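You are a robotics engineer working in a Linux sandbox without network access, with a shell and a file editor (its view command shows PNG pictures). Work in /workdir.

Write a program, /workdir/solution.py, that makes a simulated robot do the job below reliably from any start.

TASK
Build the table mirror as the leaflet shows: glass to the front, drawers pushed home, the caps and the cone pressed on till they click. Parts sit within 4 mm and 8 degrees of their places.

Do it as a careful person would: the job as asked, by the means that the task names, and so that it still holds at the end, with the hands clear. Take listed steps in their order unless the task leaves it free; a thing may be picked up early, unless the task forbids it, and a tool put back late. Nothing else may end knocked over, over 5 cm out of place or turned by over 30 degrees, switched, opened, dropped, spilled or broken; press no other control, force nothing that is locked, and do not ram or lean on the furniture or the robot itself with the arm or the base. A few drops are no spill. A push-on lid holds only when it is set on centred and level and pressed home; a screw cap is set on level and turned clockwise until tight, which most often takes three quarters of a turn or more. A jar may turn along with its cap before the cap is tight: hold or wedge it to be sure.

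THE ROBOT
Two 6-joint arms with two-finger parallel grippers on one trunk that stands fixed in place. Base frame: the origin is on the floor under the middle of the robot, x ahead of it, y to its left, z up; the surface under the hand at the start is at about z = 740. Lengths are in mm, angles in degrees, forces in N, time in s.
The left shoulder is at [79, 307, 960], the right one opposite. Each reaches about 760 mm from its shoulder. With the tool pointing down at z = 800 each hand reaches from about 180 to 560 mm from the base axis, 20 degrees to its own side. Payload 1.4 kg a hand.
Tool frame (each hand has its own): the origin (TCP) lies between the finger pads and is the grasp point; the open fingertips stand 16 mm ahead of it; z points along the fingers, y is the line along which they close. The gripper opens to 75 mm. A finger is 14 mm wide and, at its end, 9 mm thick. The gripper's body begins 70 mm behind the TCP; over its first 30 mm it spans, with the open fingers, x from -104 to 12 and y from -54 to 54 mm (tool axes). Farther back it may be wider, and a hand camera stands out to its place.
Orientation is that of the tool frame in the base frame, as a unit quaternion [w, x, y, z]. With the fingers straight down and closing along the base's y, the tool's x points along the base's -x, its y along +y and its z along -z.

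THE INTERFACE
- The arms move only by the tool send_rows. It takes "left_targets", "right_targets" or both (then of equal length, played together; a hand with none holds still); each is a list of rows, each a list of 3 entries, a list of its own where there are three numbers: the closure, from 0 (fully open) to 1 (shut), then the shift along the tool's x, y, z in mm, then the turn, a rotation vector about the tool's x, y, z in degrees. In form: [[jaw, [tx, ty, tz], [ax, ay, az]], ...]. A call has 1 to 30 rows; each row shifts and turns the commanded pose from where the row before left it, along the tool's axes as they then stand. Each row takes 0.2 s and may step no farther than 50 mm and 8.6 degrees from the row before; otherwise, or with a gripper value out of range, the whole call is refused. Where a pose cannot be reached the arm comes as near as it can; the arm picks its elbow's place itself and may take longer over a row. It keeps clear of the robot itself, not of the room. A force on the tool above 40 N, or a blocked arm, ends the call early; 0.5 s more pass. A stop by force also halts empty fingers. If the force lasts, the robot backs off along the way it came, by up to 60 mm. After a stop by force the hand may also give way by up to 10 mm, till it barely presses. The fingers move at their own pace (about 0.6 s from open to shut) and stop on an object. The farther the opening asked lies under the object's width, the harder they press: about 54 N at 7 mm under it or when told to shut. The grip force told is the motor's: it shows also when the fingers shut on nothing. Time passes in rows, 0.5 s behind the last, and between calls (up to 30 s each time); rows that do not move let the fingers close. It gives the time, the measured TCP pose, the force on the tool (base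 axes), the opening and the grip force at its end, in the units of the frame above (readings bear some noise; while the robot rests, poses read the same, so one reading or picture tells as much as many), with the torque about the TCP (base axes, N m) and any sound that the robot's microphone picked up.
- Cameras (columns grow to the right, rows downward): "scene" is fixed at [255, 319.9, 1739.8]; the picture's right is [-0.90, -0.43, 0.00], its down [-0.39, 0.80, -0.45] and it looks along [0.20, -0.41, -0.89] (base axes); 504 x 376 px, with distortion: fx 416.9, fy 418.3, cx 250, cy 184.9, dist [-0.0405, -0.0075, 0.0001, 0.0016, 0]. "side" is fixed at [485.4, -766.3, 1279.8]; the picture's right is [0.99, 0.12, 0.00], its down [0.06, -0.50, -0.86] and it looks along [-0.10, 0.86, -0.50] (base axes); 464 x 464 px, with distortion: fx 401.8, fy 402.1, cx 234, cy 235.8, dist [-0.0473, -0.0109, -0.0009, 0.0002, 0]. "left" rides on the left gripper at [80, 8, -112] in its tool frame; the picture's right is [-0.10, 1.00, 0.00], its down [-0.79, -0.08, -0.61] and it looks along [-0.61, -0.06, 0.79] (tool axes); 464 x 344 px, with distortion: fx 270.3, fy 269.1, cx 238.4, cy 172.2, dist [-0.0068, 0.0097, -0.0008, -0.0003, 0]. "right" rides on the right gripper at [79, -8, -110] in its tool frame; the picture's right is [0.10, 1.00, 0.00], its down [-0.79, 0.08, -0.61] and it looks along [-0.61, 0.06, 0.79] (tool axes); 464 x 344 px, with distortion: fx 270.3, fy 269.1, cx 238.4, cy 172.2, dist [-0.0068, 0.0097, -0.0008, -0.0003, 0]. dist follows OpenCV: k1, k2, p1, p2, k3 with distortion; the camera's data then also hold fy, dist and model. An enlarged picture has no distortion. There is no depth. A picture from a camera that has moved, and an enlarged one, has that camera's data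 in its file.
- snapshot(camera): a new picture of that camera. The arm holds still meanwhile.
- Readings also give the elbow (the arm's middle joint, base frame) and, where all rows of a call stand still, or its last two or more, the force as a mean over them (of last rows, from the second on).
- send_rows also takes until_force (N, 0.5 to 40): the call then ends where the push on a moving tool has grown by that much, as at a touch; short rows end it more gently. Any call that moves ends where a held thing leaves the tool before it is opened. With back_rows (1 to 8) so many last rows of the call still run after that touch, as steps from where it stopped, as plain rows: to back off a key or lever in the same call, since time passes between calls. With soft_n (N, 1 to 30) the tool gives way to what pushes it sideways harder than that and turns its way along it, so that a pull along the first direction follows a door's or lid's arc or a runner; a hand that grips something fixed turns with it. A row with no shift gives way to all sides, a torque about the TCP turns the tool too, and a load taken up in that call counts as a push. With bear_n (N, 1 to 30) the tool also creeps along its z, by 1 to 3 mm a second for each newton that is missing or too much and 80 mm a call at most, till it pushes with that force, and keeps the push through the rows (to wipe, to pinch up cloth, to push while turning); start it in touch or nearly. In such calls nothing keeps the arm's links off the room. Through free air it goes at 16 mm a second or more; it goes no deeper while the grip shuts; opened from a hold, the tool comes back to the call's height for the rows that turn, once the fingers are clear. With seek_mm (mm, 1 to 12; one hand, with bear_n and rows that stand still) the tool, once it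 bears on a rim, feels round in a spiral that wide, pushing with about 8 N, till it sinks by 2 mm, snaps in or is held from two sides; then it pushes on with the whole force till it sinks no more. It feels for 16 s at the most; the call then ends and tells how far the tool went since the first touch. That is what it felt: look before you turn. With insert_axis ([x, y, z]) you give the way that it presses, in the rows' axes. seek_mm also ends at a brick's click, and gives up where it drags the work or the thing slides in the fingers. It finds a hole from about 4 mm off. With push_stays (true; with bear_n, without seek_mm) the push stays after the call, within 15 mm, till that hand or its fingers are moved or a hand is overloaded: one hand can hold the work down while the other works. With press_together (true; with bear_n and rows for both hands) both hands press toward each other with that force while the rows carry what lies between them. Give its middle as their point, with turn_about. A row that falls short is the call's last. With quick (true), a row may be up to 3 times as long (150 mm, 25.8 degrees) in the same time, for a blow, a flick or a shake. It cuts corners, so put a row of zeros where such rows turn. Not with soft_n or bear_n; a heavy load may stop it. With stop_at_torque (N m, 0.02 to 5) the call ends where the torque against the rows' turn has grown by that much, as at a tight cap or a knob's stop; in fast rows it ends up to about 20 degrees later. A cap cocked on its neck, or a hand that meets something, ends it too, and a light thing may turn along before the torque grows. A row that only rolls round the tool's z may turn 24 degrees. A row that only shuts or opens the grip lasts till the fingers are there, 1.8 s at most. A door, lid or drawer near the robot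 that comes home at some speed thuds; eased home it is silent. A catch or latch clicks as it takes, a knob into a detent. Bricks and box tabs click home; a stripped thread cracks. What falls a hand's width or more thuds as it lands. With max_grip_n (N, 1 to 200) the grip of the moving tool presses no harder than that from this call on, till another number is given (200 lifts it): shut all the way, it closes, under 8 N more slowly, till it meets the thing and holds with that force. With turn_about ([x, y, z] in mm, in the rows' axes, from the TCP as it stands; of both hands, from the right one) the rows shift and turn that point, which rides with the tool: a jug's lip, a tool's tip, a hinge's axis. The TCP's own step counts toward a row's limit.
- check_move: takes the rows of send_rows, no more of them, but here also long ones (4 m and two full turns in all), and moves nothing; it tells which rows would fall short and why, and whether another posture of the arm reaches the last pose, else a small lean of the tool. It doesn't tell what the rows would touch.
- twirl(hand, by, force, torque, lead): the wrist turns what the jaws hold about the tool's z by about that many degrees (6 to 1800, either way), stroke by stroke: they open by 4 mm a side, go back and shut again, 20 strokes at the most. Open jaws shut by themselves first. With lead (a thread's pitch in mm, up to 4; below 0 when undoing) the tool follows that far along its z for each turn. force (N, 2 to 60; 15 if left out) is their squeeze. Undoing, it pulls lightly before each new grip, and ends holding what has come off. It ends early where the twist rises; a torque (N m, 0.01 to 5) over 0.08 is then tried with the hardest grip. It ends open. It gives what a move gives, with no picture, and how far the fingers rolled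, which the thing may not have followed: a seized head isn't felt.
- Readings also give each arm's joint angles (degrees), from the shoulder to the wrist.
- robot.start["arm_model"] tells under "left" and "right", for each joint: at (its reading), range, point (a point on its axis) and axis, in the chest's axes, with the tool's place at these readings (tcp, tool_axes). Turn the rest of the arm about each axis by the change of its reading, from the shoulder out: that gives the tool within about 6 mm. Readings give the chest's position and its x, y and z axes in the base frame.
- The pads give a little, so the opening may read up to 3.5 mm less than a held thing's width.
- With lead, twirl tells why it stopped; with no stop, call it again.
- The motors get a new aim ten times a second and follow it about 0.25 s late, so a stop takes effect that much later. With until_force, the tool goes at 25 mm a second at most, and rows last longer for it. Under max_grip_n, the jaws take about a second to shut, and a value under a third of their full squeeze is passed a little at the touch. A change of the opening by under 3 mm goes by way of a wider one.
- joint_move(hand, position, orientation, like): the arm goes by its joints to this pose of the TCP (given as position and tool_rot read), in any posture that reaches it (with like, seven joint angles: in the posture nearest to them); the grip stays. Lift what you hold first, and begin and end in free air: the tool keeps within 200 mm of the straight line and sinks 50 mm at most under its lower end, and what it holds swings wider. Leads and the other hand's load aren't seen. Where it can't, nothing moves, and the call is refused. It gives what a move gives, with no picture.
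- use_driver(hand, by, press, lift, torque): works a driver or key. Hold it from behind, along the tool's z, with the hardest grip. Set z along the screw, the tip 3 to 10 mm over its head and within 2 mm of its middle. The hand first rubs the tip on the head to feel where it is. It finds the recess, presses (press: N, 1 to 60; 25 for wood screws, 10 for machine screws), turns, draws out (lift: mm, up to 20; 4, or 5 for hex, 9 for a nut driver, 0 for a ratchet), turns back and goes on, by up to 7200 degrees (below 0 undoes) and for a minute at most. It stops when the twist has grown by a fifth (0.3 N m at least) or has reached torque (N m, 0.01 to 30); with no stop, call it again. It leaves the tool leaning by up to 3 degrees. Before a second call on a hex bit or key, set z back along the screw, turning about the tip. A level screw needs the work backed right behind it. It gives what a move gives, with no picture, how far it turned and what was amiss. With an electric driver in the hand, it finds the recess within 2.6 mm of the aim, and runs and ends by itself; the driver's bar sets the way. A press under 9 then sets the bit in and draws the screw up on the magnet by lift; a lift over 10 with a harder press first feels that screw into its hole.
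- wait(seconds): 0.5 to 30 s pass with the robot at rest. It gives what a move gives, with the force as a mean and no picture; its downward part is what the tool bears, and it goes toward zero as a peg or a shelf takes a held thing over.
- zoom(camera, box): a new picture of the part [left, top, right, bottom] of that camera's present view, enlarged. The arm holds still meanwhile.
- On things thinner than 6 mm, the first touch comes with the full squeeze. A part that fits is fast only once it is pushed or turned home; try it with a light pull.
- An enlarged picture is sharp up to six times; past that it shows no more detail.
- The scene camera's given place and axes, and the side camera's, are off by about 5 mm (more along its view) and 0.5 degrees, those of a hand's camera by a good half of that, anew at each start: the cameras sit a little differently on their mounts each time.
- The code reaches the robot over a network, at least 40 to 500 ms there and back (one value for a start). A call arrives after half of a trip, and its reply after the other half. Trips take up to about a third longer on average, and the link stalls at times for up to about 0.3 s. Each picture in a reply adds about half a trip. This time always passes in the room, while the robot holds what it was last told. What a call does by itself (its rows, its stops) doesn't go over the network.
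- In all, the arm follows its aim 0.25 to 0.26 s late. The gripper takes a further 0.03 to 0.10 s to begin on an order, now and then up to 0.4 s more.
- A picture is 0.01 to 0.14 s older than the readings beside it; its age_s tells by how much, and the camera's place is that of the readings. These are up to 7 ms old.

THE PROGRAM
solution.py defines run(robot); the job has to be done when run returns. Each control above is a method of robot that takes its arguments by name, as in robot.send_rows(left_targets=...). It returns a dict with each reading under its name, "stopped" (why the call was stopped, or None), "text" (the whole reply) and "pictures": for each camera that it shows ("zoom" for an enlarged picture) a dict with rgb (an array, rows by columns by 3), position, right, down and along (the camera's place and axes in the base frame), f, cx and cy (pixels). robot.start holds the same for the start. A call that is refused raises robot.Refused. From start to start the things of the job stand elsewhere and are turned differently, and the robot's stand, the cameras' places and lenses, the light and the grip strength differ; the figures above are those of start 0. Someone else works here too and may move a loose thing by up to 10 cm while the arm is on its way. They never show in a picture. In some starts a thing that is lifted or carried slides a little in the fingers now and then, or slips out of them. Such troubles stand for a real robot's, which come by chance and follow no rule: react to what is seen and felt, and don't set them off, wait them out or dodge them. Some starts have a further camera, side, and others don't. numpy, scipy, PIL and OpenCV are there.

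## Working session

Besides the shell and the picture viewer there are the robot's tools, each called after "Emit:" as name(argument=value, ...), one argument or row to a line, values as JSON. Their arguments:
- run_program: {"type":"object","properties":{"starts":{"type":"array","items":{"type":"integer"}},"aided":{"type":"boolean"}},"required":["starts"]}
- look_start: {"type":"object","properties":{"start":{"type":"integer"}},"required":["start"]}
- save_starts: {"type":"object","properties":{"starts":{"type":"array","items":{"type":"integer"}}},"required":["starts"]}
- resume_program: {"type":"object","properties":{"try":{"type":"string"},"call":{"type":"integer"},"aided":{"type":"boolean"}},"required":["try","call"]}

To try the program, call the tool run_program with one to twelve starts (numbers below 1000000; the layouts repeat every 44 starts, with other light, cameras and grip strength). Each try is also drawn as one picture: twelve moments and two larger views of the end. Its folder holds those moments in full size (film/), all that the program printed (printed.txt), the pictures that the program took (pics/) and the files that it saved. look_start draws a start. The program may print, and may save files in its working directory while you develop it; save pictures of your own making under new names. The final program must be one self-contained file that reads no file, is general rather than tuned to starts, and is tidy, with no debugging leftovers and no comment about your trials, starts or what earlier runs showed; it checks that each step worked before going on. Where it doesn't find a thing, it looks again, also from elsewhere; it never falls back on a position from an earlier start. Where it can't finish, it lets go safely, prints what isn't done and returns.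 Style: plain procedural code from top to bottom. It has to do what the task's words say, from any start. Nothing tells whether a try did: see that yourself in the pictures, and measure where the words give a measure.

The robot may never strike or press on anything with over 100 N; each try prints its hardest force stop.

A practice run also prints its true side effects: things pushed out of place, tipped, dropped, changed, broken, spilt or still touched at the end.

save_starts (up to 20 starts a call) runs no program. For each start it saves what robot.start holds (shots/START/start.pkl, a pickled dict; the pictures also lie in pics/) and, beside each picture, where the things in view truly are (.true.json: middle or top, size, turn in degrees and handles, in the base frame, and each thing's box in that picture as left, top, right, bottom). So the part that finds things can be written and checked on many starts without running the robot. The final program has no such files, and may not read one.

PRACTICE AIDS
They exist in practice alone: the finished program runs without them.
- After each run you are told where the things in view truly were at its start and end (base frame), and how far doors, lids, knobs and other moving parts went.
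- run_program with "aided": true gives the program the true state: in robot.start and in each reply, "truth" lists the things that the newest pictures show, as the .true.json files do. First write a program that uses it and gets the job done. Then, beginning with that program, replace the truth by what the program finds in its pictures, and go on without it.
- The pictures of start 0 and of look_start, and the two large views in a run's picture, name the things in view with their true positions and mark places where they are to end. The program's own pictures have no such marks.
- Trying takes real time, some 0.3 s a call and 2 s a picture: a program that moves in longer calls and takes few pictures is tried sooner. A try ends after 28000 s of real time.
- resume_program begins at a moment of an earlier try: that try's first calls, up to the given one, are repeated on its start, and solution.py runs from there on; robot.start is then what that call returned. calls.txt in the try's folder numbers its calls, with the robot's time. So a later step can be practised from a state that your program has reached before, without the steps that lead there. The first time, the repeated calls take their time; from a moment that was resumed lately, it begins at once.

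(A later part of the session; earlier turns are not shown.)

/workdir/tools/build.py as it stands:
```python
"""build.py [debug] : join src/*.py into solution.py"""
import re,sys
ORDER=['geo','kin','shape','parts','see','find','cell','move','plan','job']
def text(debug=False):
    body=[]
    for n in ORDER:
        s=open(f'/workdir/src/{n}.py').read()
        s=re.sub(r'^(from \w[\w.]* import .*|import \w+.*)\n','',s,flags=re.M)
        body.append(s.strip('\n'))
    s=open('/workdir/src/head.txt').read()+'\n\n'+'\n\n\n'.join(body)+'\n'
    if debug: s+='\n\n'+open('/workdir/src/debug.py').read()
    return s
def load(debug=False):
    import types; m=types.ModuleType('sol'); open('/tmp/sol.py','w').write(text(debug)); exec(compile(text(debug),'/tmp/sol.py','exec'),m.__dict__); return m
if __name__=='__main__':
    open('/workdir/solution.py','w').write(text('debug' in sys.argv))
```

```bash
cd /workdir; sed -n 330,660p src/job.py
```

```text
    return np.linalg.norm(off / GOOD_ENOUGH[kind_of(name)]) < 1 and turn < 6


def inspect(names, hand=None):
    """See that the parts sit as they should, from where the hand is or else from other sides.

    Those that do count as done; the others stay where they are seen, or are lost.
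    """
    best, absent = dict.fromkeys(names, (0, None)), set()
    headings = yaw_of(PLACE['chest']) + np.array([90, 55, 125, 20, 160, -90, -55, -125, -10, -170])
    for hand, T in [(hand, None)] * bool(hand) + views_round(apply(PLACE['chest'], (0, 0, 80)), headings, 3):
        unsure = [name for name, (score, at) in best.items() if score < SURE or not sits_well(name, at)]
        if not unsure:
            break
        if T is not None:
            go_to_look(hand, T)
        near = np.vstack([apply(PLACE[name], shape_of(name)['corners']) for name in unsure])
        verdict = look(hand, 'chest', near, True)
        if verdict == 'gone' and T is not None:
            raise Trouble('the chest is not where it was')
        for name in unsure * (verdict == 'found'):
            at, score, plain = measure(name, SEATED[name], spread(*PLAY[kind_of(name)]))
            if score > SURE and kind_of(name) == 'post' and name not in DONE:
                check_fork(name, PLACE['chest'] @ at)
            if score > max(best[name][0], FOUND):
                best[name] = score, at
            elif plain:
                absent.add(name)
    for name, (score, at) in best.items():
        if at is None and name in absent:
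            unseat(name)
        elif at is None or sits_well(name, at):
            set_on_chest(name, SEATED[name] if at is None else settled(name, at))
            DONE.add(name)
        else:
            set_on_chest(name, at)
            DONE.discard(name)
    amiss = [name for name in names if name not in DONE]
    if amiss:
        raise Trouble('not well seated: ' + ', '.join(amiss))


# ---------------------------------------------------------------- the leaflet's steps

def in_lane(chest, names, margin):
    """Those of the loose parts that lie in the room which the work needs round the chest, or within a margin of it."""
    lane = lane_of(chest)[:, None, :2]
    return [name for name in names if name in PLACE and name not in SEATED
            and np.linalg.norm(lane - apply(PLACE[name], shape_of(name)['probes'])[:, :2], axis=2).min() < margin]


def set_chest():
    """Stand the chest where the work on it is easy, with the dish out of the way; elsewhere, if it was cramped."""
    cramped = JOB.pop('cramped', False)
    for name in in_lane(PLACE['chest'], DRAWERS, 9)[:cramped * (JOB['troubles'] % 2)]:
        return put_by(name, lane_of(PLACE['chest']))
    JOB['tight'] += [PLACE['chest']] * cramped
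    poses, costs = chest_places()
    present = np.inf if tilt_of(PLACE['chest']) > 2 or cramped else chest_costs(PLACE['chest'][None], -1)[0] + crowding(PLACE['chest'])
    stays = present <= costs.min() + (20 if SEATED else 4)
    best = PLACE['chest'] if stays else poses[costs.argmin()]
    for name in in_lane(best, ['dish'], 22):
        put_by(name, lane_of(best))
    if not stays:
        near = alike(poses, best, 0.2, 25) & (costs < costs.min() + 3)
        JOB['tight'].append(best)     # unless the chest gets there
        put_down(fetch('chest', poses[near], costs[near], 20 * UP))
        JOB['tight'].pop()


def went_in(name, part, shift, attempt):
    """Try to put the held part in its seat; a cap or the cone is pressed on till it clicks."""
    hand, kind = HELD['hand'], kind_of(name)
    JOB['heard'] = ''
    if kind == 'drawer':
        room = min(distance_between(finger, thing('chest')) for finger in hand_at(hand, part @ inv(HELD['T']), 58)[:2])
        return insert(part, shift, np.clip(1.2 * room - 3, -6, 8), 2.8 + 0.4 * attempt, 1.6) < 9
    if kind == 'dish':
        return hook_in(part) < 1.3 + attempt
    left = insert(part, shift, 1.5, 4, min(1.6 + 0.5 * attempt, 3) if kind != 'mirror' else 0.4)
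    if kind in ('post', 'mirror'):
        return left < 7
    for press in (3.5, 5.5, 7.5, 9.5):
        if left < DEPTH[kind] - 2 and 'snap' not in JOB['heard']:
            push(hand, shifted(part, -press * UP) @ inv(HELD['T']))
    return 'snap' in JOB['heard'] or (left < 2.5 and attempt > 0)


def slide_mirror(hand, x):
    """Slide the held mirror, which is so far off the middle, along its tabs."""
    if abs(x) > 0.7:
        move_to(hand, shifted(tool_pose(hand), 1.5 * UP - x * PLACE['chest'][:3, 0]), 1.5, 0.8)


def bring(name, seat):
    """Fetch a part, put it in its seat and let go of it; gives the hand that did so."""
    kind = kind_of(name)
    spots = LEADING.get(kind, circle(shape_of(name)['half'][0], 0, n=8))
    onto = ['chest'] + [n for n in SEATED if kind in ('mirror', 'cap') and kind_of(n) in ('post', 'mirror') and n != name]
    unseat(name)
    entry, shift = entry_of(name, seat)
    goals = PLACE['chest'] @ entry @ twins(name)
    goal = fetch(name, goals, np.zeros(len(goals)), PLACE['chest'][:3, :3] @ shift, onto)
    entry = entry @ twins(name)[np.abs(goals - goal).sum(axis=(1, 2)).argmin()]
    hand = HELD['hand']
    closing = unit((inv(PLACE['chest']) @ goal @ inv(HELD['T']))[:3, 1] * (1, 1, 0))
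    across = {'drawer': (1, 0, 0), 'mirror': (-1, 0, 0)}.get(kind, closing)
    other = unit(np.cross(shift, across))
    approach(lambda: PLACE['chest'] @ entry, PLACE['chest'][:3, :3] @ shift, onto)
    for attempt, (a, b) in enumerate([(0, 0), (0, 0), (0, 2), (0, -2), (1.5, 0), (-1.5, 0), (0, 4), (0, -4)]):
        aside = pose(a * np.array(across) + b * other * (0.6 if kind == 'drawer' else 1))
        line_up(lambda: PLACE['chest'] @ aside @ entry, PLACE['chest'][:3, :3] @ shift, spots, onto)
        if attempt and name != 'mirror' and gap_between(HELD['taken'], HELD['T'])[1] > 12:     # wrenched round in the fingers
            break
        if went_in(name, PLACE['chest'] @ aside @ entry, PLACE['chest'][:3, :3] @ shift, attempt):
            if name == 'mirror':
                see_place(onto, apply(held_pose(), spots))
                slide_mirror(hand, (inv(PLACE['chest']) @ held_pose())[0, 3])
            at = inv(PLACE['chest']) @ held_pose()
            set_on_chest(name, shifted(seat, (0, (at - seat)[1, 3], 0)) if kind == 'drawer' else entry)
            let_go()
            if kind in ('cone', 'cap') and JOB['heard'].rfind('snap') <= JOB['heard'].rfind('pop'):
                raise Trouble(f'the {name} has not clicked on')
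            return hand
        slide(hand, ARM[hand]['way out'], step=4)
    put_by(name)
    raise Trouble(f'the {name} does not go into its seat')


def plan_push(name):
    """The best hand, and its pose in the drawer's frame, for pushing on the drawer's knob with shut fingers."""
    home, options = PLACE['chest'] @ seats_of(name)[0], [(np.inf, None, None)]
    for aside, pitch, lean in [(0, 54, 0), *box((-90, -65, 65, 90), (0, 18, 34), (0, 15, 30))]:
        G = pose((0, 0, 17), (lean, 0, 0)) @ tool_down((0, 0, 0), 90 + aside, pitch) @ pose((0, 0, -11))
        G = shifted(G, (0, -13 - apply(G, box((-7, 7), (-10, 10), (7, 15)))[:, 1].max(), 0))
        stops = [home @ shifted(G, (0, 3, 0))] + [PLACE[name] @ shifted(G, (0, -14, z)) for z in (0, 25)]
        for hand in SIDE:
            cost = reach_cost(hand, stops) + np.abs(joints_for(hand, stops[1]) - read_joints(hand)).max() / 50 + abs(lean - 15) / 40
            if cost < min(options, key=lambda option: option[0])[0] and room_round(hand_at(hand, stops[0], 0), [name]) > 1.5:
                room = min(min(room_round(hand_at(hand, T, 0)[2:]), trunk_room(hand, T), arm_room(hand, T),
                               over_ground(hand_at(hand, T, 0)[2:]) - 6,
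                               room_round(hand_at(hand, T, 0)[:2], ['chest', *SEATED])) for T in stops)
                options.append((cost + room_cost(room), hand, G))
    cost, hand, G = min(options, key=lambda option: option[0])
    if np.isinf(cost):
        JOB['cramped'] = True
        raise Trouble(f'the {name} cannot be reached to push it home')
    return hand, G


def see_drawer(hand, name):
    """Measure a drawer that stands out of its bay."""
    if look(hand, 'chest', apply(PLACE[name], box((-36, 36), (-15, 25), (0, 40))), True) != 'found':
        raise Trouble('the chest is not where it was')
    at, score, _ = measure(name, SEATED[name], spread(0.8, 5, 1.5, 3, 0.4, 0.8))
    if score < FOUND:
        unseat(name)
        raise Trouble(f'the {name} is not seen in its bay')
    set_on_chest(name, at)


def push_home(name):
    """Push a drawer by its knob to its stop; the light chest may give way a little."""
    home = seats_of(name)[0]
    hand, G = plan_push(name)
    park(OTHER[hand])
    ARM[hand]['gap'] = 0
    travel(hand, PLACE[name] @ shifted(G, (0, -20, 22)))
    if look(hand, 'chest', anew=True) in ('gone', 'unclear'):
        raise Trouble('the chest is not where it was')
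    ARM[hand]['way out'] = PLACE[name] @ shifted(G, (0, -20, 22))
    slide(hand, PLACE[name] @ shifted(G, (0, -14, 0)), step=6)
    move_to(hand, PLACE[name] @ shifted(G, (0, -7, 0)), 4)
    out = max((home - SEATED[name])[1, 3], 0)
    for y in np.linspace(-out, 5 + min(JOB['troubles'], 2), int(out / 20) + 2)[1:]:
        if push(hand, PLACE['chest'] @ home @ shifted(G, (0, y, 0))) @ PLACE['chest'][:3, 1] > 7:
            break
    set_on_chest(name, home)
    slide(hand, PLACE[name] @ shifted(G, (0, -14, 0)), PLACE[name] @ shifted(G, (0, -20, 22)), step=6)


def in_bay(name):
    """Whether a drawer lies deep enough in its bay to be pushed home."""
    at = inv(PLACE['chest'] @ seats_of(name)[0]) @ PLACE[name]
    return abs(at[0, 3]) < 5 and -62 < at[1, 3] < 4 and abs(at[2, 3]) < 11 and np.linalg.norm(rotvec(at)) < 14


def fit_drawer(name):
    if name not in SEATED:
        see_drawer(bring(name, seats_of(name)[0]), name)
    push_home(name)
    inspect([name])


def centre_mirror():
    """Slide the mirror along its tabs to the middle."""
    seat, x = seats_of('mirror')[0], SEATED['mirror'][0, 3]
    unseat('mirror')
    plan = plan_carry('mirror', (PLACE['chest'] @ seat)[None], 0, UP, ['chest', *SEATED])
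    if plan is None:
        raise Trouble('the mirror cannot be reached')
    take('mirror', dict(plan, turn=np.eye(4)), 0.5 * UP)
    slide_mirror(plan['hand'], x)
    set_on_chest('mirror', seat)
    let_go()


def fit_mirror():
    seat = seats_of('mirror')[0]
    off = (inv(PLACE['chest']) @ PLACE['mirror'] - seat)[:3] if 'mirror' in PLACE else np.inf
    if (np.abs(off) < [(0.2, 0.2, 0.2, 13), (0.2, 0.2, 0.2, 4), (0.2, 0.2, 0.2, 4)]).all():
        set_on_chest('mirror', inv(PLACE['chest']) @ PLACE['mirror'])
        centre_mirror()
    else:
        bring('mirror', seat)
    inspect(['mirror'])


def waiting(kind):
    return [name for name in PARTS if kind_of(name) == kind and name not in DONE]


def vacant(kind):
    """The seats for this kind of part in which none is done."""
    taken = [SEATED[name][0, 3] for name in DONE if kind_of(name) == kind]
    return [seat for seat in SEATS[kind] if all(abs(x - seat[0, 3]) > 30 for x in taken)]


def bother(name, seat):
    """How ill it suits to go on with this part and seat.

    What is begun comes first, then what has fallen, then what is easy;
    but the farther socket comes before the nearer, whose post would bar the way.
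    """
    if name == HELD.get('name') or (name in SEATED and gap_between(SEATED[name], seat)[0] < 60):
        return -1000.0
    if lies_flat(name):
        return -500.0
    if kind_of(name) in ROUND:
        return np.linalg.norm((PLACE[name] - PLACE['chest'] @ seat)[:2, 3])
    entry, shift = entry_of(name, seat)
    errand = name, PLACE['chest'] @ entry @ twins(name), 0, PLACE['chest'][:3, :3] @ shift, ['chest']
    plan = plan_carry(*errand) or plan_detour(*errand)
    cost = plan['cost'] if plan else 1000
    return cost - (kind_of(name) == 'post') * np.linalg.norm(apply(PLACE['chest'], seat[:3, 3]) - PLACE.get('stand', seat)[:3, 3]) / 10


def next_step():
    """Do the first step of the leaflet that is still open; tells whether there was one."""
    kind = next((kind for kind in ('drawer', 'cone', 'dish', 'post', 'mirror', 'cap') if waiting(kind)), None)
    if HELD.get('name') == 'chest':
        put_by('chest')
    require('chest', *waiting(kind))
    for name in sorted(UNSURE & set(PLACE)):
        examine(name)
    for name in DRAWERS:
        if name in PLACE and name not in SEATED and in_bay(name):
            set_on_chest(name, inv(PLACE['chest']) @ PLACE[name])
    if waiting('post') and set(SEATED) <= DONE | set(DRAWERS) and JOB.pop('chest unset', False):
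        set_chest()
    elif kind == 'drawer':
        fit_drawer(min(waiting(kind), key=lambda name: bother(name, seats_of(name)[0])))
    elif kind == 'mirror':
        fit_mirror()
    elif kind:
        name, seat = min(((name, seat) for name in waiting(kind) for seat in vacant(kind)), key=lambda pair: bother(*pair))
        inspect([name], bring(name, seat))
    else:
        inspect(PARTS[1:])
    return kind is not None


def recover():
    """Get the hands out of the way and take a new look at everything."""
    command('wait', seconds=1.0)
    if HELD and not still_held():
        HELD.clear()
    for hand in SIDE:
        way_out = ARM[hand].pop('way out', None)
        if way_out is not None:
            set_gap(hand, ARM[hand]['gap'])
            slide(hand, way_out, step=6)
        if np.abs(read_joints(hand) - PARKED).max() > 4 and tool_pose(hand)[2, 3] < 960:
            slide(hand, raised(hand, tool_pose(hand), np.clip(990 - tool_pose(hand)[2, 3], 0, 90)), step=10)
    survey()
    for hand in SIDE:
        if not ARM[hand].get('tuned'):
            calibrate(hand)
    JOB['chest unset'] = True


def lay_down():
    """Lower what is held, however it lies in the fingers, on to the freest place in reach, and let go of it."""
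    hand, name = HELD['hand'], HELD['name']
    corners = apply(held_pose(), shape_of(name)['corners'])
    parts = np.array([shifted(held_pose(), spot - np.r_[corners.mean(axis=0)[:2], corners[:, 2].min()])
                      for spot in board_poses(20, (0,))[:, :3, 3]])
    tools = parts @ inv(HELD['T'])
    T = tools[(reach_cost(hand, [tools, along(tools, 30 * UP)]) - np.minimum(free_room(name, parts), 50)).argmin()]
    travel(hand, shifted(T, 30 * UP))
    slide(hand, shifted(T, -2 * UP), step=3, until_force=8)
    let_go()


def wind_up():
    """Put down what is still held and take the hands away."""
    for action in (recover, lambda: HELD and put_by(HELD['name']), lambda: HELD and lay_down(), recover):
        try:
            action()
        except SETBACKS as trouble:
            print('Trouble:', trouble)


def run(robot):
    cv2.setNumThreads(1)
    begin(robot)
    most_done = 0
    while JOB['troubles'] < MOST_TROUBLES:
        try:
            recover()
            while next_step():
                if len(DONE) > most_done:
                    most_done, JOB['troubles'] = len(DONE), 0
            park_both()
            print('The mirror is built.')
            return
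        except SETBACKS as trouble:
            print('Trouble:', trouble)
            JOB['troubles'] += 1
    wind_up()
    print('Not done:', ', '.join(name for name in PARTS[1:] if name not in DONE) or 'the last check')
```

```bash
cd /workdir; cat src/move.py; cat src/kin.py
```

```text
from cell import *


# ---------------------------------------------------------------- keeping clear

def block(xs, ys, zs):
    return make_shape([(box(xs, ys, zs), '')], step=200, skin_step=500)


# the table, the board, and the space beside the board in which other things may stand (in the board's frame)
GROUND = [block((-900, 900), (-200, 900), (-90, -8)), block((-300, 300), (-150, 150), (-20, 0))]
LEFT_OF = [block((-400, 0), (-140, 330), (-8, 85)), block((-400, -50), (-140, 330), (-8, 142))]
RIGHT_OF = block((0, 400), (-200, 330), (-8, 45))
BEHIND = make_shape([(np.vstack([box((-260, 280), (0, 300), (-8,)), box((-260, 280), (70, 300), (260,))]), '')],
                    step=200, skin_step=500)


BARE = (-325, 195)     # how far to the left of the board's middle, and behind it, the table is sure to be bare


def note_elbow_room():
    """The table is likely to be bare as far out as a part lies on it, and a little farther."""
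    pts = np.vstack([apply(inv(PLACE['board']) @ PLACE[name], shape_of(name)['corners']) for name in PLACE if name != 'board'])
    left, back = JOB.get('elbow room', BARE)
    JOB['elbow room'] = min(left, pts[:, 0].min() - 34), max(back, pts[:, 1].max() + 25)


def hand_at(hand, T, gap):
    return gripper_at(T, gap, 'hulls') + [(SHAPES['bracket'], T), (SHAPES['camera'], T @ ARM[hand]['mount'])]


def wall_room(probes, left, back, far):
    walls = [(LEFT_OF[0], (left, 0, 0)), (LEFT_OF[1], (left, 0, 0)), (RIGHT_OF, (335, 0, 0)), (BEHIND, (0, back, 0))]
    return min(distance_to(shape, PLACE['board'] @ pose(at), probes, far) for shape, at in walls) + 4


def room_round(pieces, but=(), far=25.0):
    """Least distance, up to far, of the (shape, pose) pieces from the things and from what is beside the board."""
    probes = np.vstack([apply(T, shape['probes']) for shape, T in pieces])
    room = wall_room(probes, *BARE, far)
    if room < 6:
        room = min(6 + room / 12, wall_room(probes, *JOB['elbow room'], far))
    return min([room] + [distance_between(piece, thing(name), far) for piece in pieces for name in PLACE
                         if name != 'board' and name not in but])


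def over_ground(pieces):
    probes = np.vstack([apply(T, shape['probes']) for shape, T in pieces])
    return min(distance_to(shape, PLACE['board'], probes) for shape in GROUND)


def arm_room(hand, T, but=()):
    """Least distance of the wrist and the forearm from the things."""
    frames = links(hand, inverse(hand, T))
    elbow, wrist, last = (frames[i][:3, 3] for i in (2, 3, 4))
    pts = np.array([last, wrist, 0.7 * wrist + 0.3 * elbow])
    return min(distance_to(*thing(name), pts, 80) for name in PLACE if name not in but) - 42


def trunk_room(hand, T):
    """Least distance of the hand from the robot's trunk, as the hand truly lies and as the robot reads it."""
    return min(distance_to(*TRUNK, apply(at, shape['probes'])) - spare - (13 if k < 3 else 0)
               for tool, spare in ((T, 3), (forward(hand, joints_for(hand, T)), 0))
               for k, (shape, at) in enumerate(hand_at(hand, tool, 75) + load_of(hand, tool)))


def arms_apart(hand, T):
    """Least distance of the arm with its tool at T from the other arm, beyond what the robot by itself keeps between them."""
    chains, ends = [], [(-80, 0, -85), (40, 0, -115), (0, 0, -30)]
    for side, tool in ((hand, T), (OTHER[hand], tool_pose(OTHER[hand]))):
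        elbow, wrist, last = (frame[:3, 3] for frame in links(side, inverse(side, tool))[2:5])
        chains.append(np.vstack([elbow, (elbow + wrist) / 2, wrist, last, apply(tool, ends)]))
    room = np.linalg.norm(chains[0][:, None] - chains[1], axis=2).min() - 175
    return max(room, 6 + room / 25)


def clearance(hand, T):
    pieces = hand_at(hand, T, ARM[hand]['gap']) + load_of(hand, T)
    return min(room_round(pieces), over_ground(pieces), arm_room(hand, T), trunk_room(hand, T), arms_apart(hand, T))


# ---------------------------------------------------------------- moving

def aim_of(hand):
    """The joint readings that the arm would have if it touched nothing."""
    return read_joints(hand) if ARM[hand].get('aim') is None else ARM[hand]['aim']


def jaw_of(hand):
    return 1 - ARM[hand]['gap'] / 75 if HELD.get('hand') != hand else 1.0


def still_held():
    return read_gap(HELD['hand']) > max(HELD['way']['width'] - 5.5, 1.0)


def rows_through(hand, joints):
    rows, last = [], forward(hand, aim_of(hand))
    for q in joints:
        T = forward(hand, q)
        rows.append([float(jaw_of(hand)), (inv(last) @ T)[:3, 3].tolist(), rotvec(inv(last) @ T).tolist()])
        last = T
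    return rows


def play(hand, rows, **options):
    """Send the rows; tells whether they were stopped at a touch that was asked for."""
    ARM[hand]['aim'] = None
    for first in range(0, len(rows), 30):
        reply = command('send_rows', **{hand + '_targets': rows[first:first + 30]}, **options)
        stopped = reply['stopped']
        if 'would meet' in reply['text']:
            raise Trouble(f'the {hand} hand came too near the trunk or the other arm')
        if HELD.get('hand') == hand and not still_held():
            JOB['drops'][HELD['name']] = middle_of(shape_of(HELD['name']), held_pose())
            raise Trouble(f"the {HELD['name']} has left the fingers")
        if stopped and 'until_force' not in options:
            raise Trouble(f'the {hand} arm was stopped: {stopped}')
        if stopped:
            return True
    return False


def line(A, B, step):
    distance, angle = gap_between(A, B)
    n = int(max(distance / step, angle / min(5, step / 4))) + 1
    return np.array([blend(A, B, (i + 1) / n) for i in range(n)])


def slide(hand, *stops, step=12.0, **options):
    """Go straight from each true pose to the next."""
    stops = [pose_at(hand, aim_of(hand)), *stops]
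    poses = np.vstack([line(A, B, step) for A, B in zip(stops, stops[1:])])
    return play(hand, rows_through(hand, joints_for(hand, poses)), **options)


def push(hand, *stops, step=3.0):
    """Aim at the poses though something may be in the way; gives how far the soft arm stays behind the last."""
    slide(hand, *stops, step=step)
    ARM[hand]['aim'] = joints_for(hand, stops[-1])
    return stops[-1][:3, 3] - tool_pose(hand)[:3, 3]


def move_to(hand, T, step=12.0, within=1.3):
    """Go straight to T and take up what the soft joints leave over; tells whether nothing held the hand off."""
    for tries in range(3):
        distance, angle = gap_between(tool_pose(hand), T)
        if tries and distance > 5:
            return False
        if distance < within and angle < within / 1.5:
            break
        slide(hand, T, step=step)
    return True


def set_gap(hand, gap):
    ARM[hand]['gap'], aim = float(np.clip(gap, 0, 75)), ARM[hand].get('aim')
    play(hand, [[jaw_of(hand), [0, 0, 0], [0, 0, 0]]])
    ARM[hand]['aim'] = aim


def toward_shoulder(hand, T):
    return unit((BASE_X - T[0, 3], SIDE[hand] * BASE_Y - T[1, 3], 0))


def raised(hand, T, height):
    """T lifted by the height; where the joints ask for it, drawn toward the shoulder or lifted less."""
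    inward = toward_shoulder(hand, T)
    options = sorted(box(np.linspace(0, height, 8), range(0, 200, 10), (0,)), key=lambda o: 3 * o[0] + o[1])
    poses = np.array([shifted(T, (height - less) * UP + d * inward) for less, d, _ in options])
    return poses[np.minimum(margin_of(joints_for(hand, poses)), 3).argmax()]


def leg(hand, qa, qb, step=24.0):
    """Joint angles from one posture to another: along a straight line where the joints allow it."""
    joints = np.vstack([qa, joints_for(hand, line(pose_at(hand, qa), pose_at(hand, qb), step))])
    if np.abs(np.diff(joints, axis=0)).max() < 12 and margin_of(joints).min() > min(margin_of(joints[[0, -1]]).min(), 4) - 1:
        return joints[1:]
    turn = np.abs(qb - qa)
    return np.linspace(qa, qb, int(max(turn[:3].sum() * 8 / step, turn.sum() / 7)) + 2)[1:]


def bends(hand, start, goal):
    """Postures by way of which to go from one pose to another: none, then ever higher ones, then with the arm folded."""
    yield []
    for height in max(start[2, 3], goal[2, 3]) + np.array([0, 25, 50, 85, 125, 170]):
        up, down = ([raised(hand, T, lift) for lift in sorted({min(height - T[2, 3], 75), height - T[2, 3]})] for T in (start, goal))
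        yield [joints_for(hand, T) for T in up + down[::-1]]
    yield [np.r_[joints_for(hand, T)[0], PARKED[1:5], joints_for(hand, T)[5]] for T in (start, goal)]


def route(hand, goal):
    """The lowest way to the goal that keeps clear, as joint angles, with its least clearance."""
    start, best = tool_pose(hand), (-999.0, None)
    enough = min(16, clearance(hand, start) - 2, clearance(hand, goal) - 2)
    for between in bends(hand, start, goal):
        postures = [read_joints(hand), *between, joints_for(hand, goal)]
        joints = np.vstack([leg(hand, a, b) for a, b in zip(postures, postures[1:])])
        room = 99.0
        for q in joints:
            room = min(room, clearance(hand, pose_at(hand, q)))
            if room < best[0]:
                break
        best = max(best, (room, joints), key=lambda b: b[0])
        if best[0] >= enough:
            break
    return best[1], best[0] - min(enough, 5)


def travel(hand, goal):
    joints, room = route(hand, goal)
    if room < 0:
        raise Trouble(f'the {hand} hand has no free way')
    ARM[hand]['way out'] = None
    play(hand, rows_through(hand, joints))
    if HELD.get('hand') != hand and abs(read_gap(hand) - ARM[hand]['gap']) > 4:
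        set_gap(hand, ARM[hand]['gap'])


def park(hand):
    if np.abs(read_joints(hand) - PARKED).max() < 4:
        return
    if 'board' in PLACE:
        travel(hand, pose_at(hand, PARKED))
    else:
        play(hand, rows_through(hand, np.linspace(read_joints(hand), PARKED, 24)[1:]))


def park_both():
    """Park the hands, first the one that has the freer way."""
    for hand in sorted(SIDE, key=lambda hand: -route(hand, pose_at(hand, PARKED))[1]) if 'board' in PLACE else SIDE:
        park(hand)


def viewpoint(hand, spot, distances, headings, pitches=(0, 12, 24)):
    """A free pose from which the hand's camera sees the spot a little above the fingers, or None."""
    for heading, distance, pitch in box(headings, distances, pitches):
        T = tool_down((0, 0, 0), heading, pitch)
        T = shifted(T, spot - apply(T @ ARM[hand]['mount'], distance * unit((0, -0.2, 1))))
        if margin_of(joints_for(hand, T)) > 8 and clearance(hand, T) > 20:
            return T
    return None


def stand_off(hand, T):
    """A free pose above T, and near it."""
    ahead = unit(T[:3, :3] @ (-1, 0, 1) * (1, 1, 0))
    for up, on in sorted(box((45, 80, 120), (0, -40, 40), (0,))[:, :2], key=np.linalg.norm):
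        at = raised(hand, shifted(T, on * ahead), up)
        if margin_of(joints_for(hand, at)) > 2 and clearance(hand, at) > 12:
            return at
    return T


def watch(T):
    """Bring the free hand, if it has a way, to where it best sees the load of the tool at T from another side."""
    holder, hand = HELD['hand'], OTHER[HELD['hand']]
    load = load_of(holder, T)
    middle, others = middle_of(*load[0]), [part + (1.2,) for part in gripper_at(T, read_gap(holder))] + screens()

    def worth(at):
        rays = (unit(middle - apply(tool, ARM[side]['mount'][:3, 3])) for side, tool in ((holder, T), (hand, at)))
        return outline(sight_of(hand, at), load, others)[2].sum() * np.linalg.norm(np.cross(*rays))

    ARM[hand]['gap'], spot = 75, (middle + middle_of(*thing('chest'))) / 2
    headings = (50, 35, 65, 20, 80)[:max(5 - JOB['troubles'], 0)]
    poses = [viewpoint(hand, spot, (420, 480, 360), [-SIDE[hand] * heading], (32, 22, 42)) for heading in headings]
    for at in sorted((at for at in poses if at is not None), key=worth, reverse=True):
        if route(hand, at)[1] >= 0:
            return travel(hand, at)
from geo import *


# ---------------------------------------------------------------- arm kinematics

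SIDE, OTHER = {'left': 1.0, 'right': -1.0}, {'left': 'right', 'right': 'left'}
BASE_X, BASE_Y, BASE_Z, SHOULDER_OUT = 60.0, 300.0, 960.0, 20.0
UPPER_ARM, FOREARM, WRIST_LINK = 264.0, (245.0, 60.0), 74.0
WRIST_IN_TOOL = np.array([-44.0, 0.0, -166.3])
JOINT_LOW = np.array([-148.0, -88.0, 23.0, -88.0, 2.0, -118.0])
JOINT_HIGH = np.array([173.0, 118.0, 175.0, 88.0, 178.0, 118.0])
TOOL_AT_REST = np.diag([-1.0, 1.0, -1.0])
PARKED = np.array([-35.0, -25.0, 120.0, 85.0, 90.0, 0.0])


def links(hand, q):
    """Frames of the six links, each at its joint, and then the tool's."""
    s = SIDE[hand]
    T1 = pose((BASE_X, s * BASE_Y, BASE_Z), (0, 0, -s * q[0]))
    T2 = T1 @ pose((SHOULDER_OUT, 0, 0), (0, q[1], 0))
    T3 = T2 @ pose((0, 0, UPPER_ARM), (0, q[2] - 90, 0))
    T4 = T3 @ pose((FOREARM[0], 0, FOREARM[1]), (0, q[3] - 90, 0))
    T5 = T4 @ pose((0, 0, -WRIST_LINK), (s * (q[4] - 90), 0, 0))
    T6 = T5 @ pose(turn=(0, 0, s * q[5]))
    return [T1, T2, T3, T4, T5, T6, T6 @ pose(turn=(0, 180, 0)) @ pose(-WRIST_IN_TOOL)]


def forward(hand, q):
    return links(hand, q)[-1]


def inverse(hand, T):
    """Joint angles for a tool pose, or for an array of them; out of reach, the elbow's is past its limit."""
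    s = SIDE[hand]
    x, y, z = np.moveaxis(T[..., :3, :3] @ WRIST_IN_TOOL + T[..., :3, 3] - (BASE_X, s * BASE_Y, BASE_Z), -1, 0)
    az = np.arctan2(y, x)
    M = T[..., :3, :3] @ TOOL_AT_REST
    ahead = np.cos(az) * M[..., 0, 2] + np.sin(az) * M[..., 1, 2]
    aside = np.cos(az)[..., None] * M[..., 1, :] - np.sin(az)[..., None] * M[..., 0, :]
    pitch = np.arctan2(ahead, M[..., 2, 2])
    lean = -np.arcsin(np.clip(aside[..., 2], -1, 1))
    spin = np.arctan2(aside[..., 0], aside[..., 1])
    r = np.hypot(x, y) + WRIST_LINK * np.sin(pitch) - SHOULDER_OUT
    h = z + WRIST_LINK * np.cos(pitch)
    fore = np.hypot(*FOREARM)
    c = (r * r + h * h - UPPER_ARM ** 2 - fore ** 2) / (2 * UPPER_ARM * fore)
    bend = np.arccos(np.clip(c, -1, 1)) - 2 * np.maximum(c - 1, 0)
    q2 = np.arctan2(r, h) - np.arctan2(fore * np.sin(bend), UPPER_ARM + fore * np.cos(bend))
    q3 = bend + np.arctan2(FOREARM[1], FOREARM[0])
    q4 = wrap(pitch - q2 - q3 + np.pi, 2 * np.pi)
    return np.degrees(np.stack([-s * az, q2, q3, q4, np.pi / 2 + s * lean, s * spin], axis=-1))


def margin_of(q):
    """Degrees from the nearest joint limit."""
    return np.minimum(q - JOINT_LOW, JOINT_HIGH - q).min(axis=-1)
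```

```bash
cd /workdir; ls runs/048_start41 runs/048_start41/pics | head -100; cat runs/048_start41/printed.txt; ls runs/049_start41; cat tools/t_plan.py; cat tools/dv.py | head -80
```

```text
runs/048_start41:
calls.txt
film
film.png
pics
printed.txt
solution.py

runs/048_start41/pics:
000_left.json
000_left.png
000_right.json
000_right.png
000_scene.json
000_scene.png
000_side.json
000_side.png
002_left.json
002_left.png
003_right.json
003_right.png
009_scene.json
009_scene.png
010_zoom.json
010_zoom.png
011_zoom.json
011_zoom.png
012_zoom.json
012_zoom.png
013_zoom.json
013_zoom.png
014_side.json
014_side.png
016_zoom.json
016_zoom.png
017_zoom.json
017_zoom.png
019_left.json
019_left.png
021_zoom.json
021_zoom.png
022_left.json
022_left.png
024_left.json
024_left.png
025_zoom.json
025_zoom.png
027_left.json
027_left.png
029_left.json
029_left.png
036_right.json
036_right.png
037_zoom.json
037_zoom.png
038_right.json
038_right.png
040_right.json
040_right.png
042_zoom.json
042_zoom.png
043_right.json
043_right.png
046_right.json
046_right.png
049_right.json
049_right.png
050_zoom.json
050_zoom.png
052_right.json
052_right.png
060_right.json
060_right.png
063_right.json
063_right.png
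064_zoom.json
064_zoom.png
070_right.json
070_right.png
071_zoom.json
071_zoom.png
075_left.json
075_left.png
076_zoom.json
076_zoom.png
079_left.json
079_left.png
085_left.json
085_left.png
087_left.json
087_left.png
088_zoom.json
088_zoom.png
094_left.json
094_left.png
095_zoom.json
095_zoom.png
097_left.json
097_left.png
098_zoom.json
Trouble: not found: dish
Trouble: the dish is not where it seemed to be
Trouble: the dish is not where it seemed to be
Trouble: not found: dish
Trouble: the dish is not where it seemed to be
Trouble: not found: dish
Trouble: the dish is not where it seemed to be
Trouble: the dish is not where it seemed to be
Trouble: not found: dish
Trouble: the dish is not where it seemed to be
Trouble: the dish is not where it seemed to be
Trouble: not found: dish
Not done: mirror, post 1, post 2, dish, cap 1, cap 2
pics
"""dry run of the job on true layouts, with a perfect arm and perfect looks"""
import sys; sys.path.insert(0,'/workdir/tools')
import build, time, numpy as np
from dv import full_truth
m=build.load()
Q={}; GAP={}; OUT=[]; N=[0]
def begin(s):
    for st in (m.JOB,m.ARM,m.HELD,m.SEATED,m.PLACE,m.DOUBT,m.DONE,m.UNSURE): st.clear()
    m.PLACE.update(full_truth(s)); m.note_elbow_room(); m.JOB.update(heard='',troubles=0,casts={},drops={},tight=[])
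    for n in m.PLACE: m.DOUBT[n]=m.spread(1,1,1,1,1,1)
    for h,y in (('left',8),('right',-8)):
        M=m.pose((80,y,-112),(0,-37.6,0))@m.pose(turn=(0,0,90))
        m.ARM[h]={'x':np.zeros(24),'mount':M,'gap':75,'tuned':True,'lens':{'K':np.array([[270,0,238],[0,270,172],[0,0,1.]]),'size':np.array([464,344])}}
        Q[h]=m.forward(h,m.PARKED); GAP[h]=75
m.begin=begin
m.read_pose=lambda h:Q[h]
m.read_gap=lambda h:GAP[h]
W=[0]
def command(control,**kw):
    N[0]+=1
    for h in m.SIDE:
        for jaw,t,r in kw.get(h+'_targets',[]):
            assert np.linalg.norm(t)<=50 and np.linalg.norm(r)<=8.6,(t,r)
            Q[h]=Q[h]@m.pose(t,r); GAP[h]=W[0] if jaw==1 else 75*(1-jaw)
            if m.margin_of(m.inverse(h,Q[h]))<-1: OUT.append('LIM')
    m.JOB['heard']+=' snap'
    return {'stopped':None,'text':''}
m.command=command
def look(*a,**k): N[0]+=2; return 'found'
m.look=look; m.check_fork=lambda *a:None; m.look_across=lambda *a:None
m.measure=lambda name,seat,play:(seat,0.8,True)
m.survey=lambda:[m.park(h) for h in m.SIDE]
_take=m.take
def take(name,plan,*a):
    W[0]=plan['way']['width']
    OUT.append(f"{name[:4]}:{plan['hand'][0].upper()}p{plan['way']['pitch']}"+(f"l{m.tilt_of(plan['turn']):.0f}" if name=='mirror' else '')+f"c{plan['cost']:.0f}")
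    _take(name,plan,*a)
m.take=take
_pd=m.put_down
def put_down(goal):
    OUT.append('>'+(f'@({goal[0,3]:.0f},{goal[1,3]:.0f},{m.yaw_of(goal):.0f})' if m.HELD['name']=='chest' else ''))
    _pd(goal)
m.put_down=put_down
_pp=m.plan_push
def plan_push(name):
    h,G=_pp(name); OUT.append(f'/{h[0]}{G[:3,2].round(1).tolist()[:2]}'.replace(' ','').replace('0.','.')); return h,G
m.plan_push=plan_push
_w=m.watch
def watch(T):
    _w(T)
    h=m.OTHER[m.HELD['hand']]
    if np.abs(m.read_joints(h)-m.PARKED).max()<4: OUT.append('NOWATCH')
m.watch=watch
m.examine=lambda n:m.UNSURE.discard(n)
m.print=lambda *a:OUT.append('['+' '.join(map(str,a))+']')
if __name__=='__main__':
  for s in map(int,sys.argv[1:]):
    OUT.clear(); t=time.time(); N[0]=0
    m.run(s)
    print(s,' '.join(OUT),f'{time.time()-t:.0f}s n{N[0]}',flush=True)
import sys,pickle,json,glob,time; sys.path.insert(0,'/workdir/src'); sys.path.insert(0,'/workdir/tools')
from see import *
from kin import *
from parts import *
from mont import mont
np.set_printoptions(precision=2,suppress=True,linewidth=200)
def draw(view,things,others=(),scale=1.5,col=(0,255,255),im=None,text=None):
    if im is None: im=cv2.resize(view['rgb'][...,::-1],None,fx=scale,fy=scale,interpolation=cv2.INTER_CUBIC).copy()
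    if things:
        pts,way,w,o=outline(view,things,others,spacing=4)
        for p in project(view,pts)[0]:
            q=(p+0.5)*scale-0.5
            cv2.circle(im,(int(q[0]*16),int(q[1]*16)),10,col,-1,cv2.LINE_AA,4)
    if text: cv2.putText(im,text,(3,14),0,0.45,(255,255,255),1)
    return im
def truth_world(things):
    W={};n={'post':0,'cap':0}
    for t in things:
        nm=t['name']; c=np.array(t['centre'])
        if 'yaw' not in t: continue
        T=pose(c,(0,0,t['yaw']))
        if 'chest' in nm: W['chest']=T@pose((0,0,-37))
        elif 'drawer' in nm: W[nm.split()[0]+' drawer']=T@pose((0,-37.5,-17))
        elif 'cap' in nm: n['cap']+=1; W[f"cap {n['cap']}"]=T@pose((0,0,-11))
        elif 'post' in nm: n['post']+=1; W[f"post {n['post']}"]=T@pose((0,0,-53.5))
        elif 'round' in nm: W['mirror']=T
        elif 'dish' in nm: W['dish']=T@pose((0,0,-8))
        elif 'cone' in nm: W['cone']=T@pose((0,0,-25))
        elif 'stand' in nm: W['stand']=T@pose((0,0,-33))
        elif 'board' in nm: W['board']=T@pose((0,0,4))
    return W
def start_truth(s):
    T={}
    for f in glob.glob(f'/workdir/shots/{s}/pics/*.true.json'):
        for t in json.load(open(f))['things']: T[(t['name'],tuple(t['centre']))]=t
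    return list(T.values())
def full_truth(s):
    W=truth_world(start_truth(s))
    if 'stand' not in W: W['stand']=W['mirror']@pose((0,-45,-64))
    if 'board' not in W: W['board']=W['stand']@pose((-205,-55,0))
    return W
```

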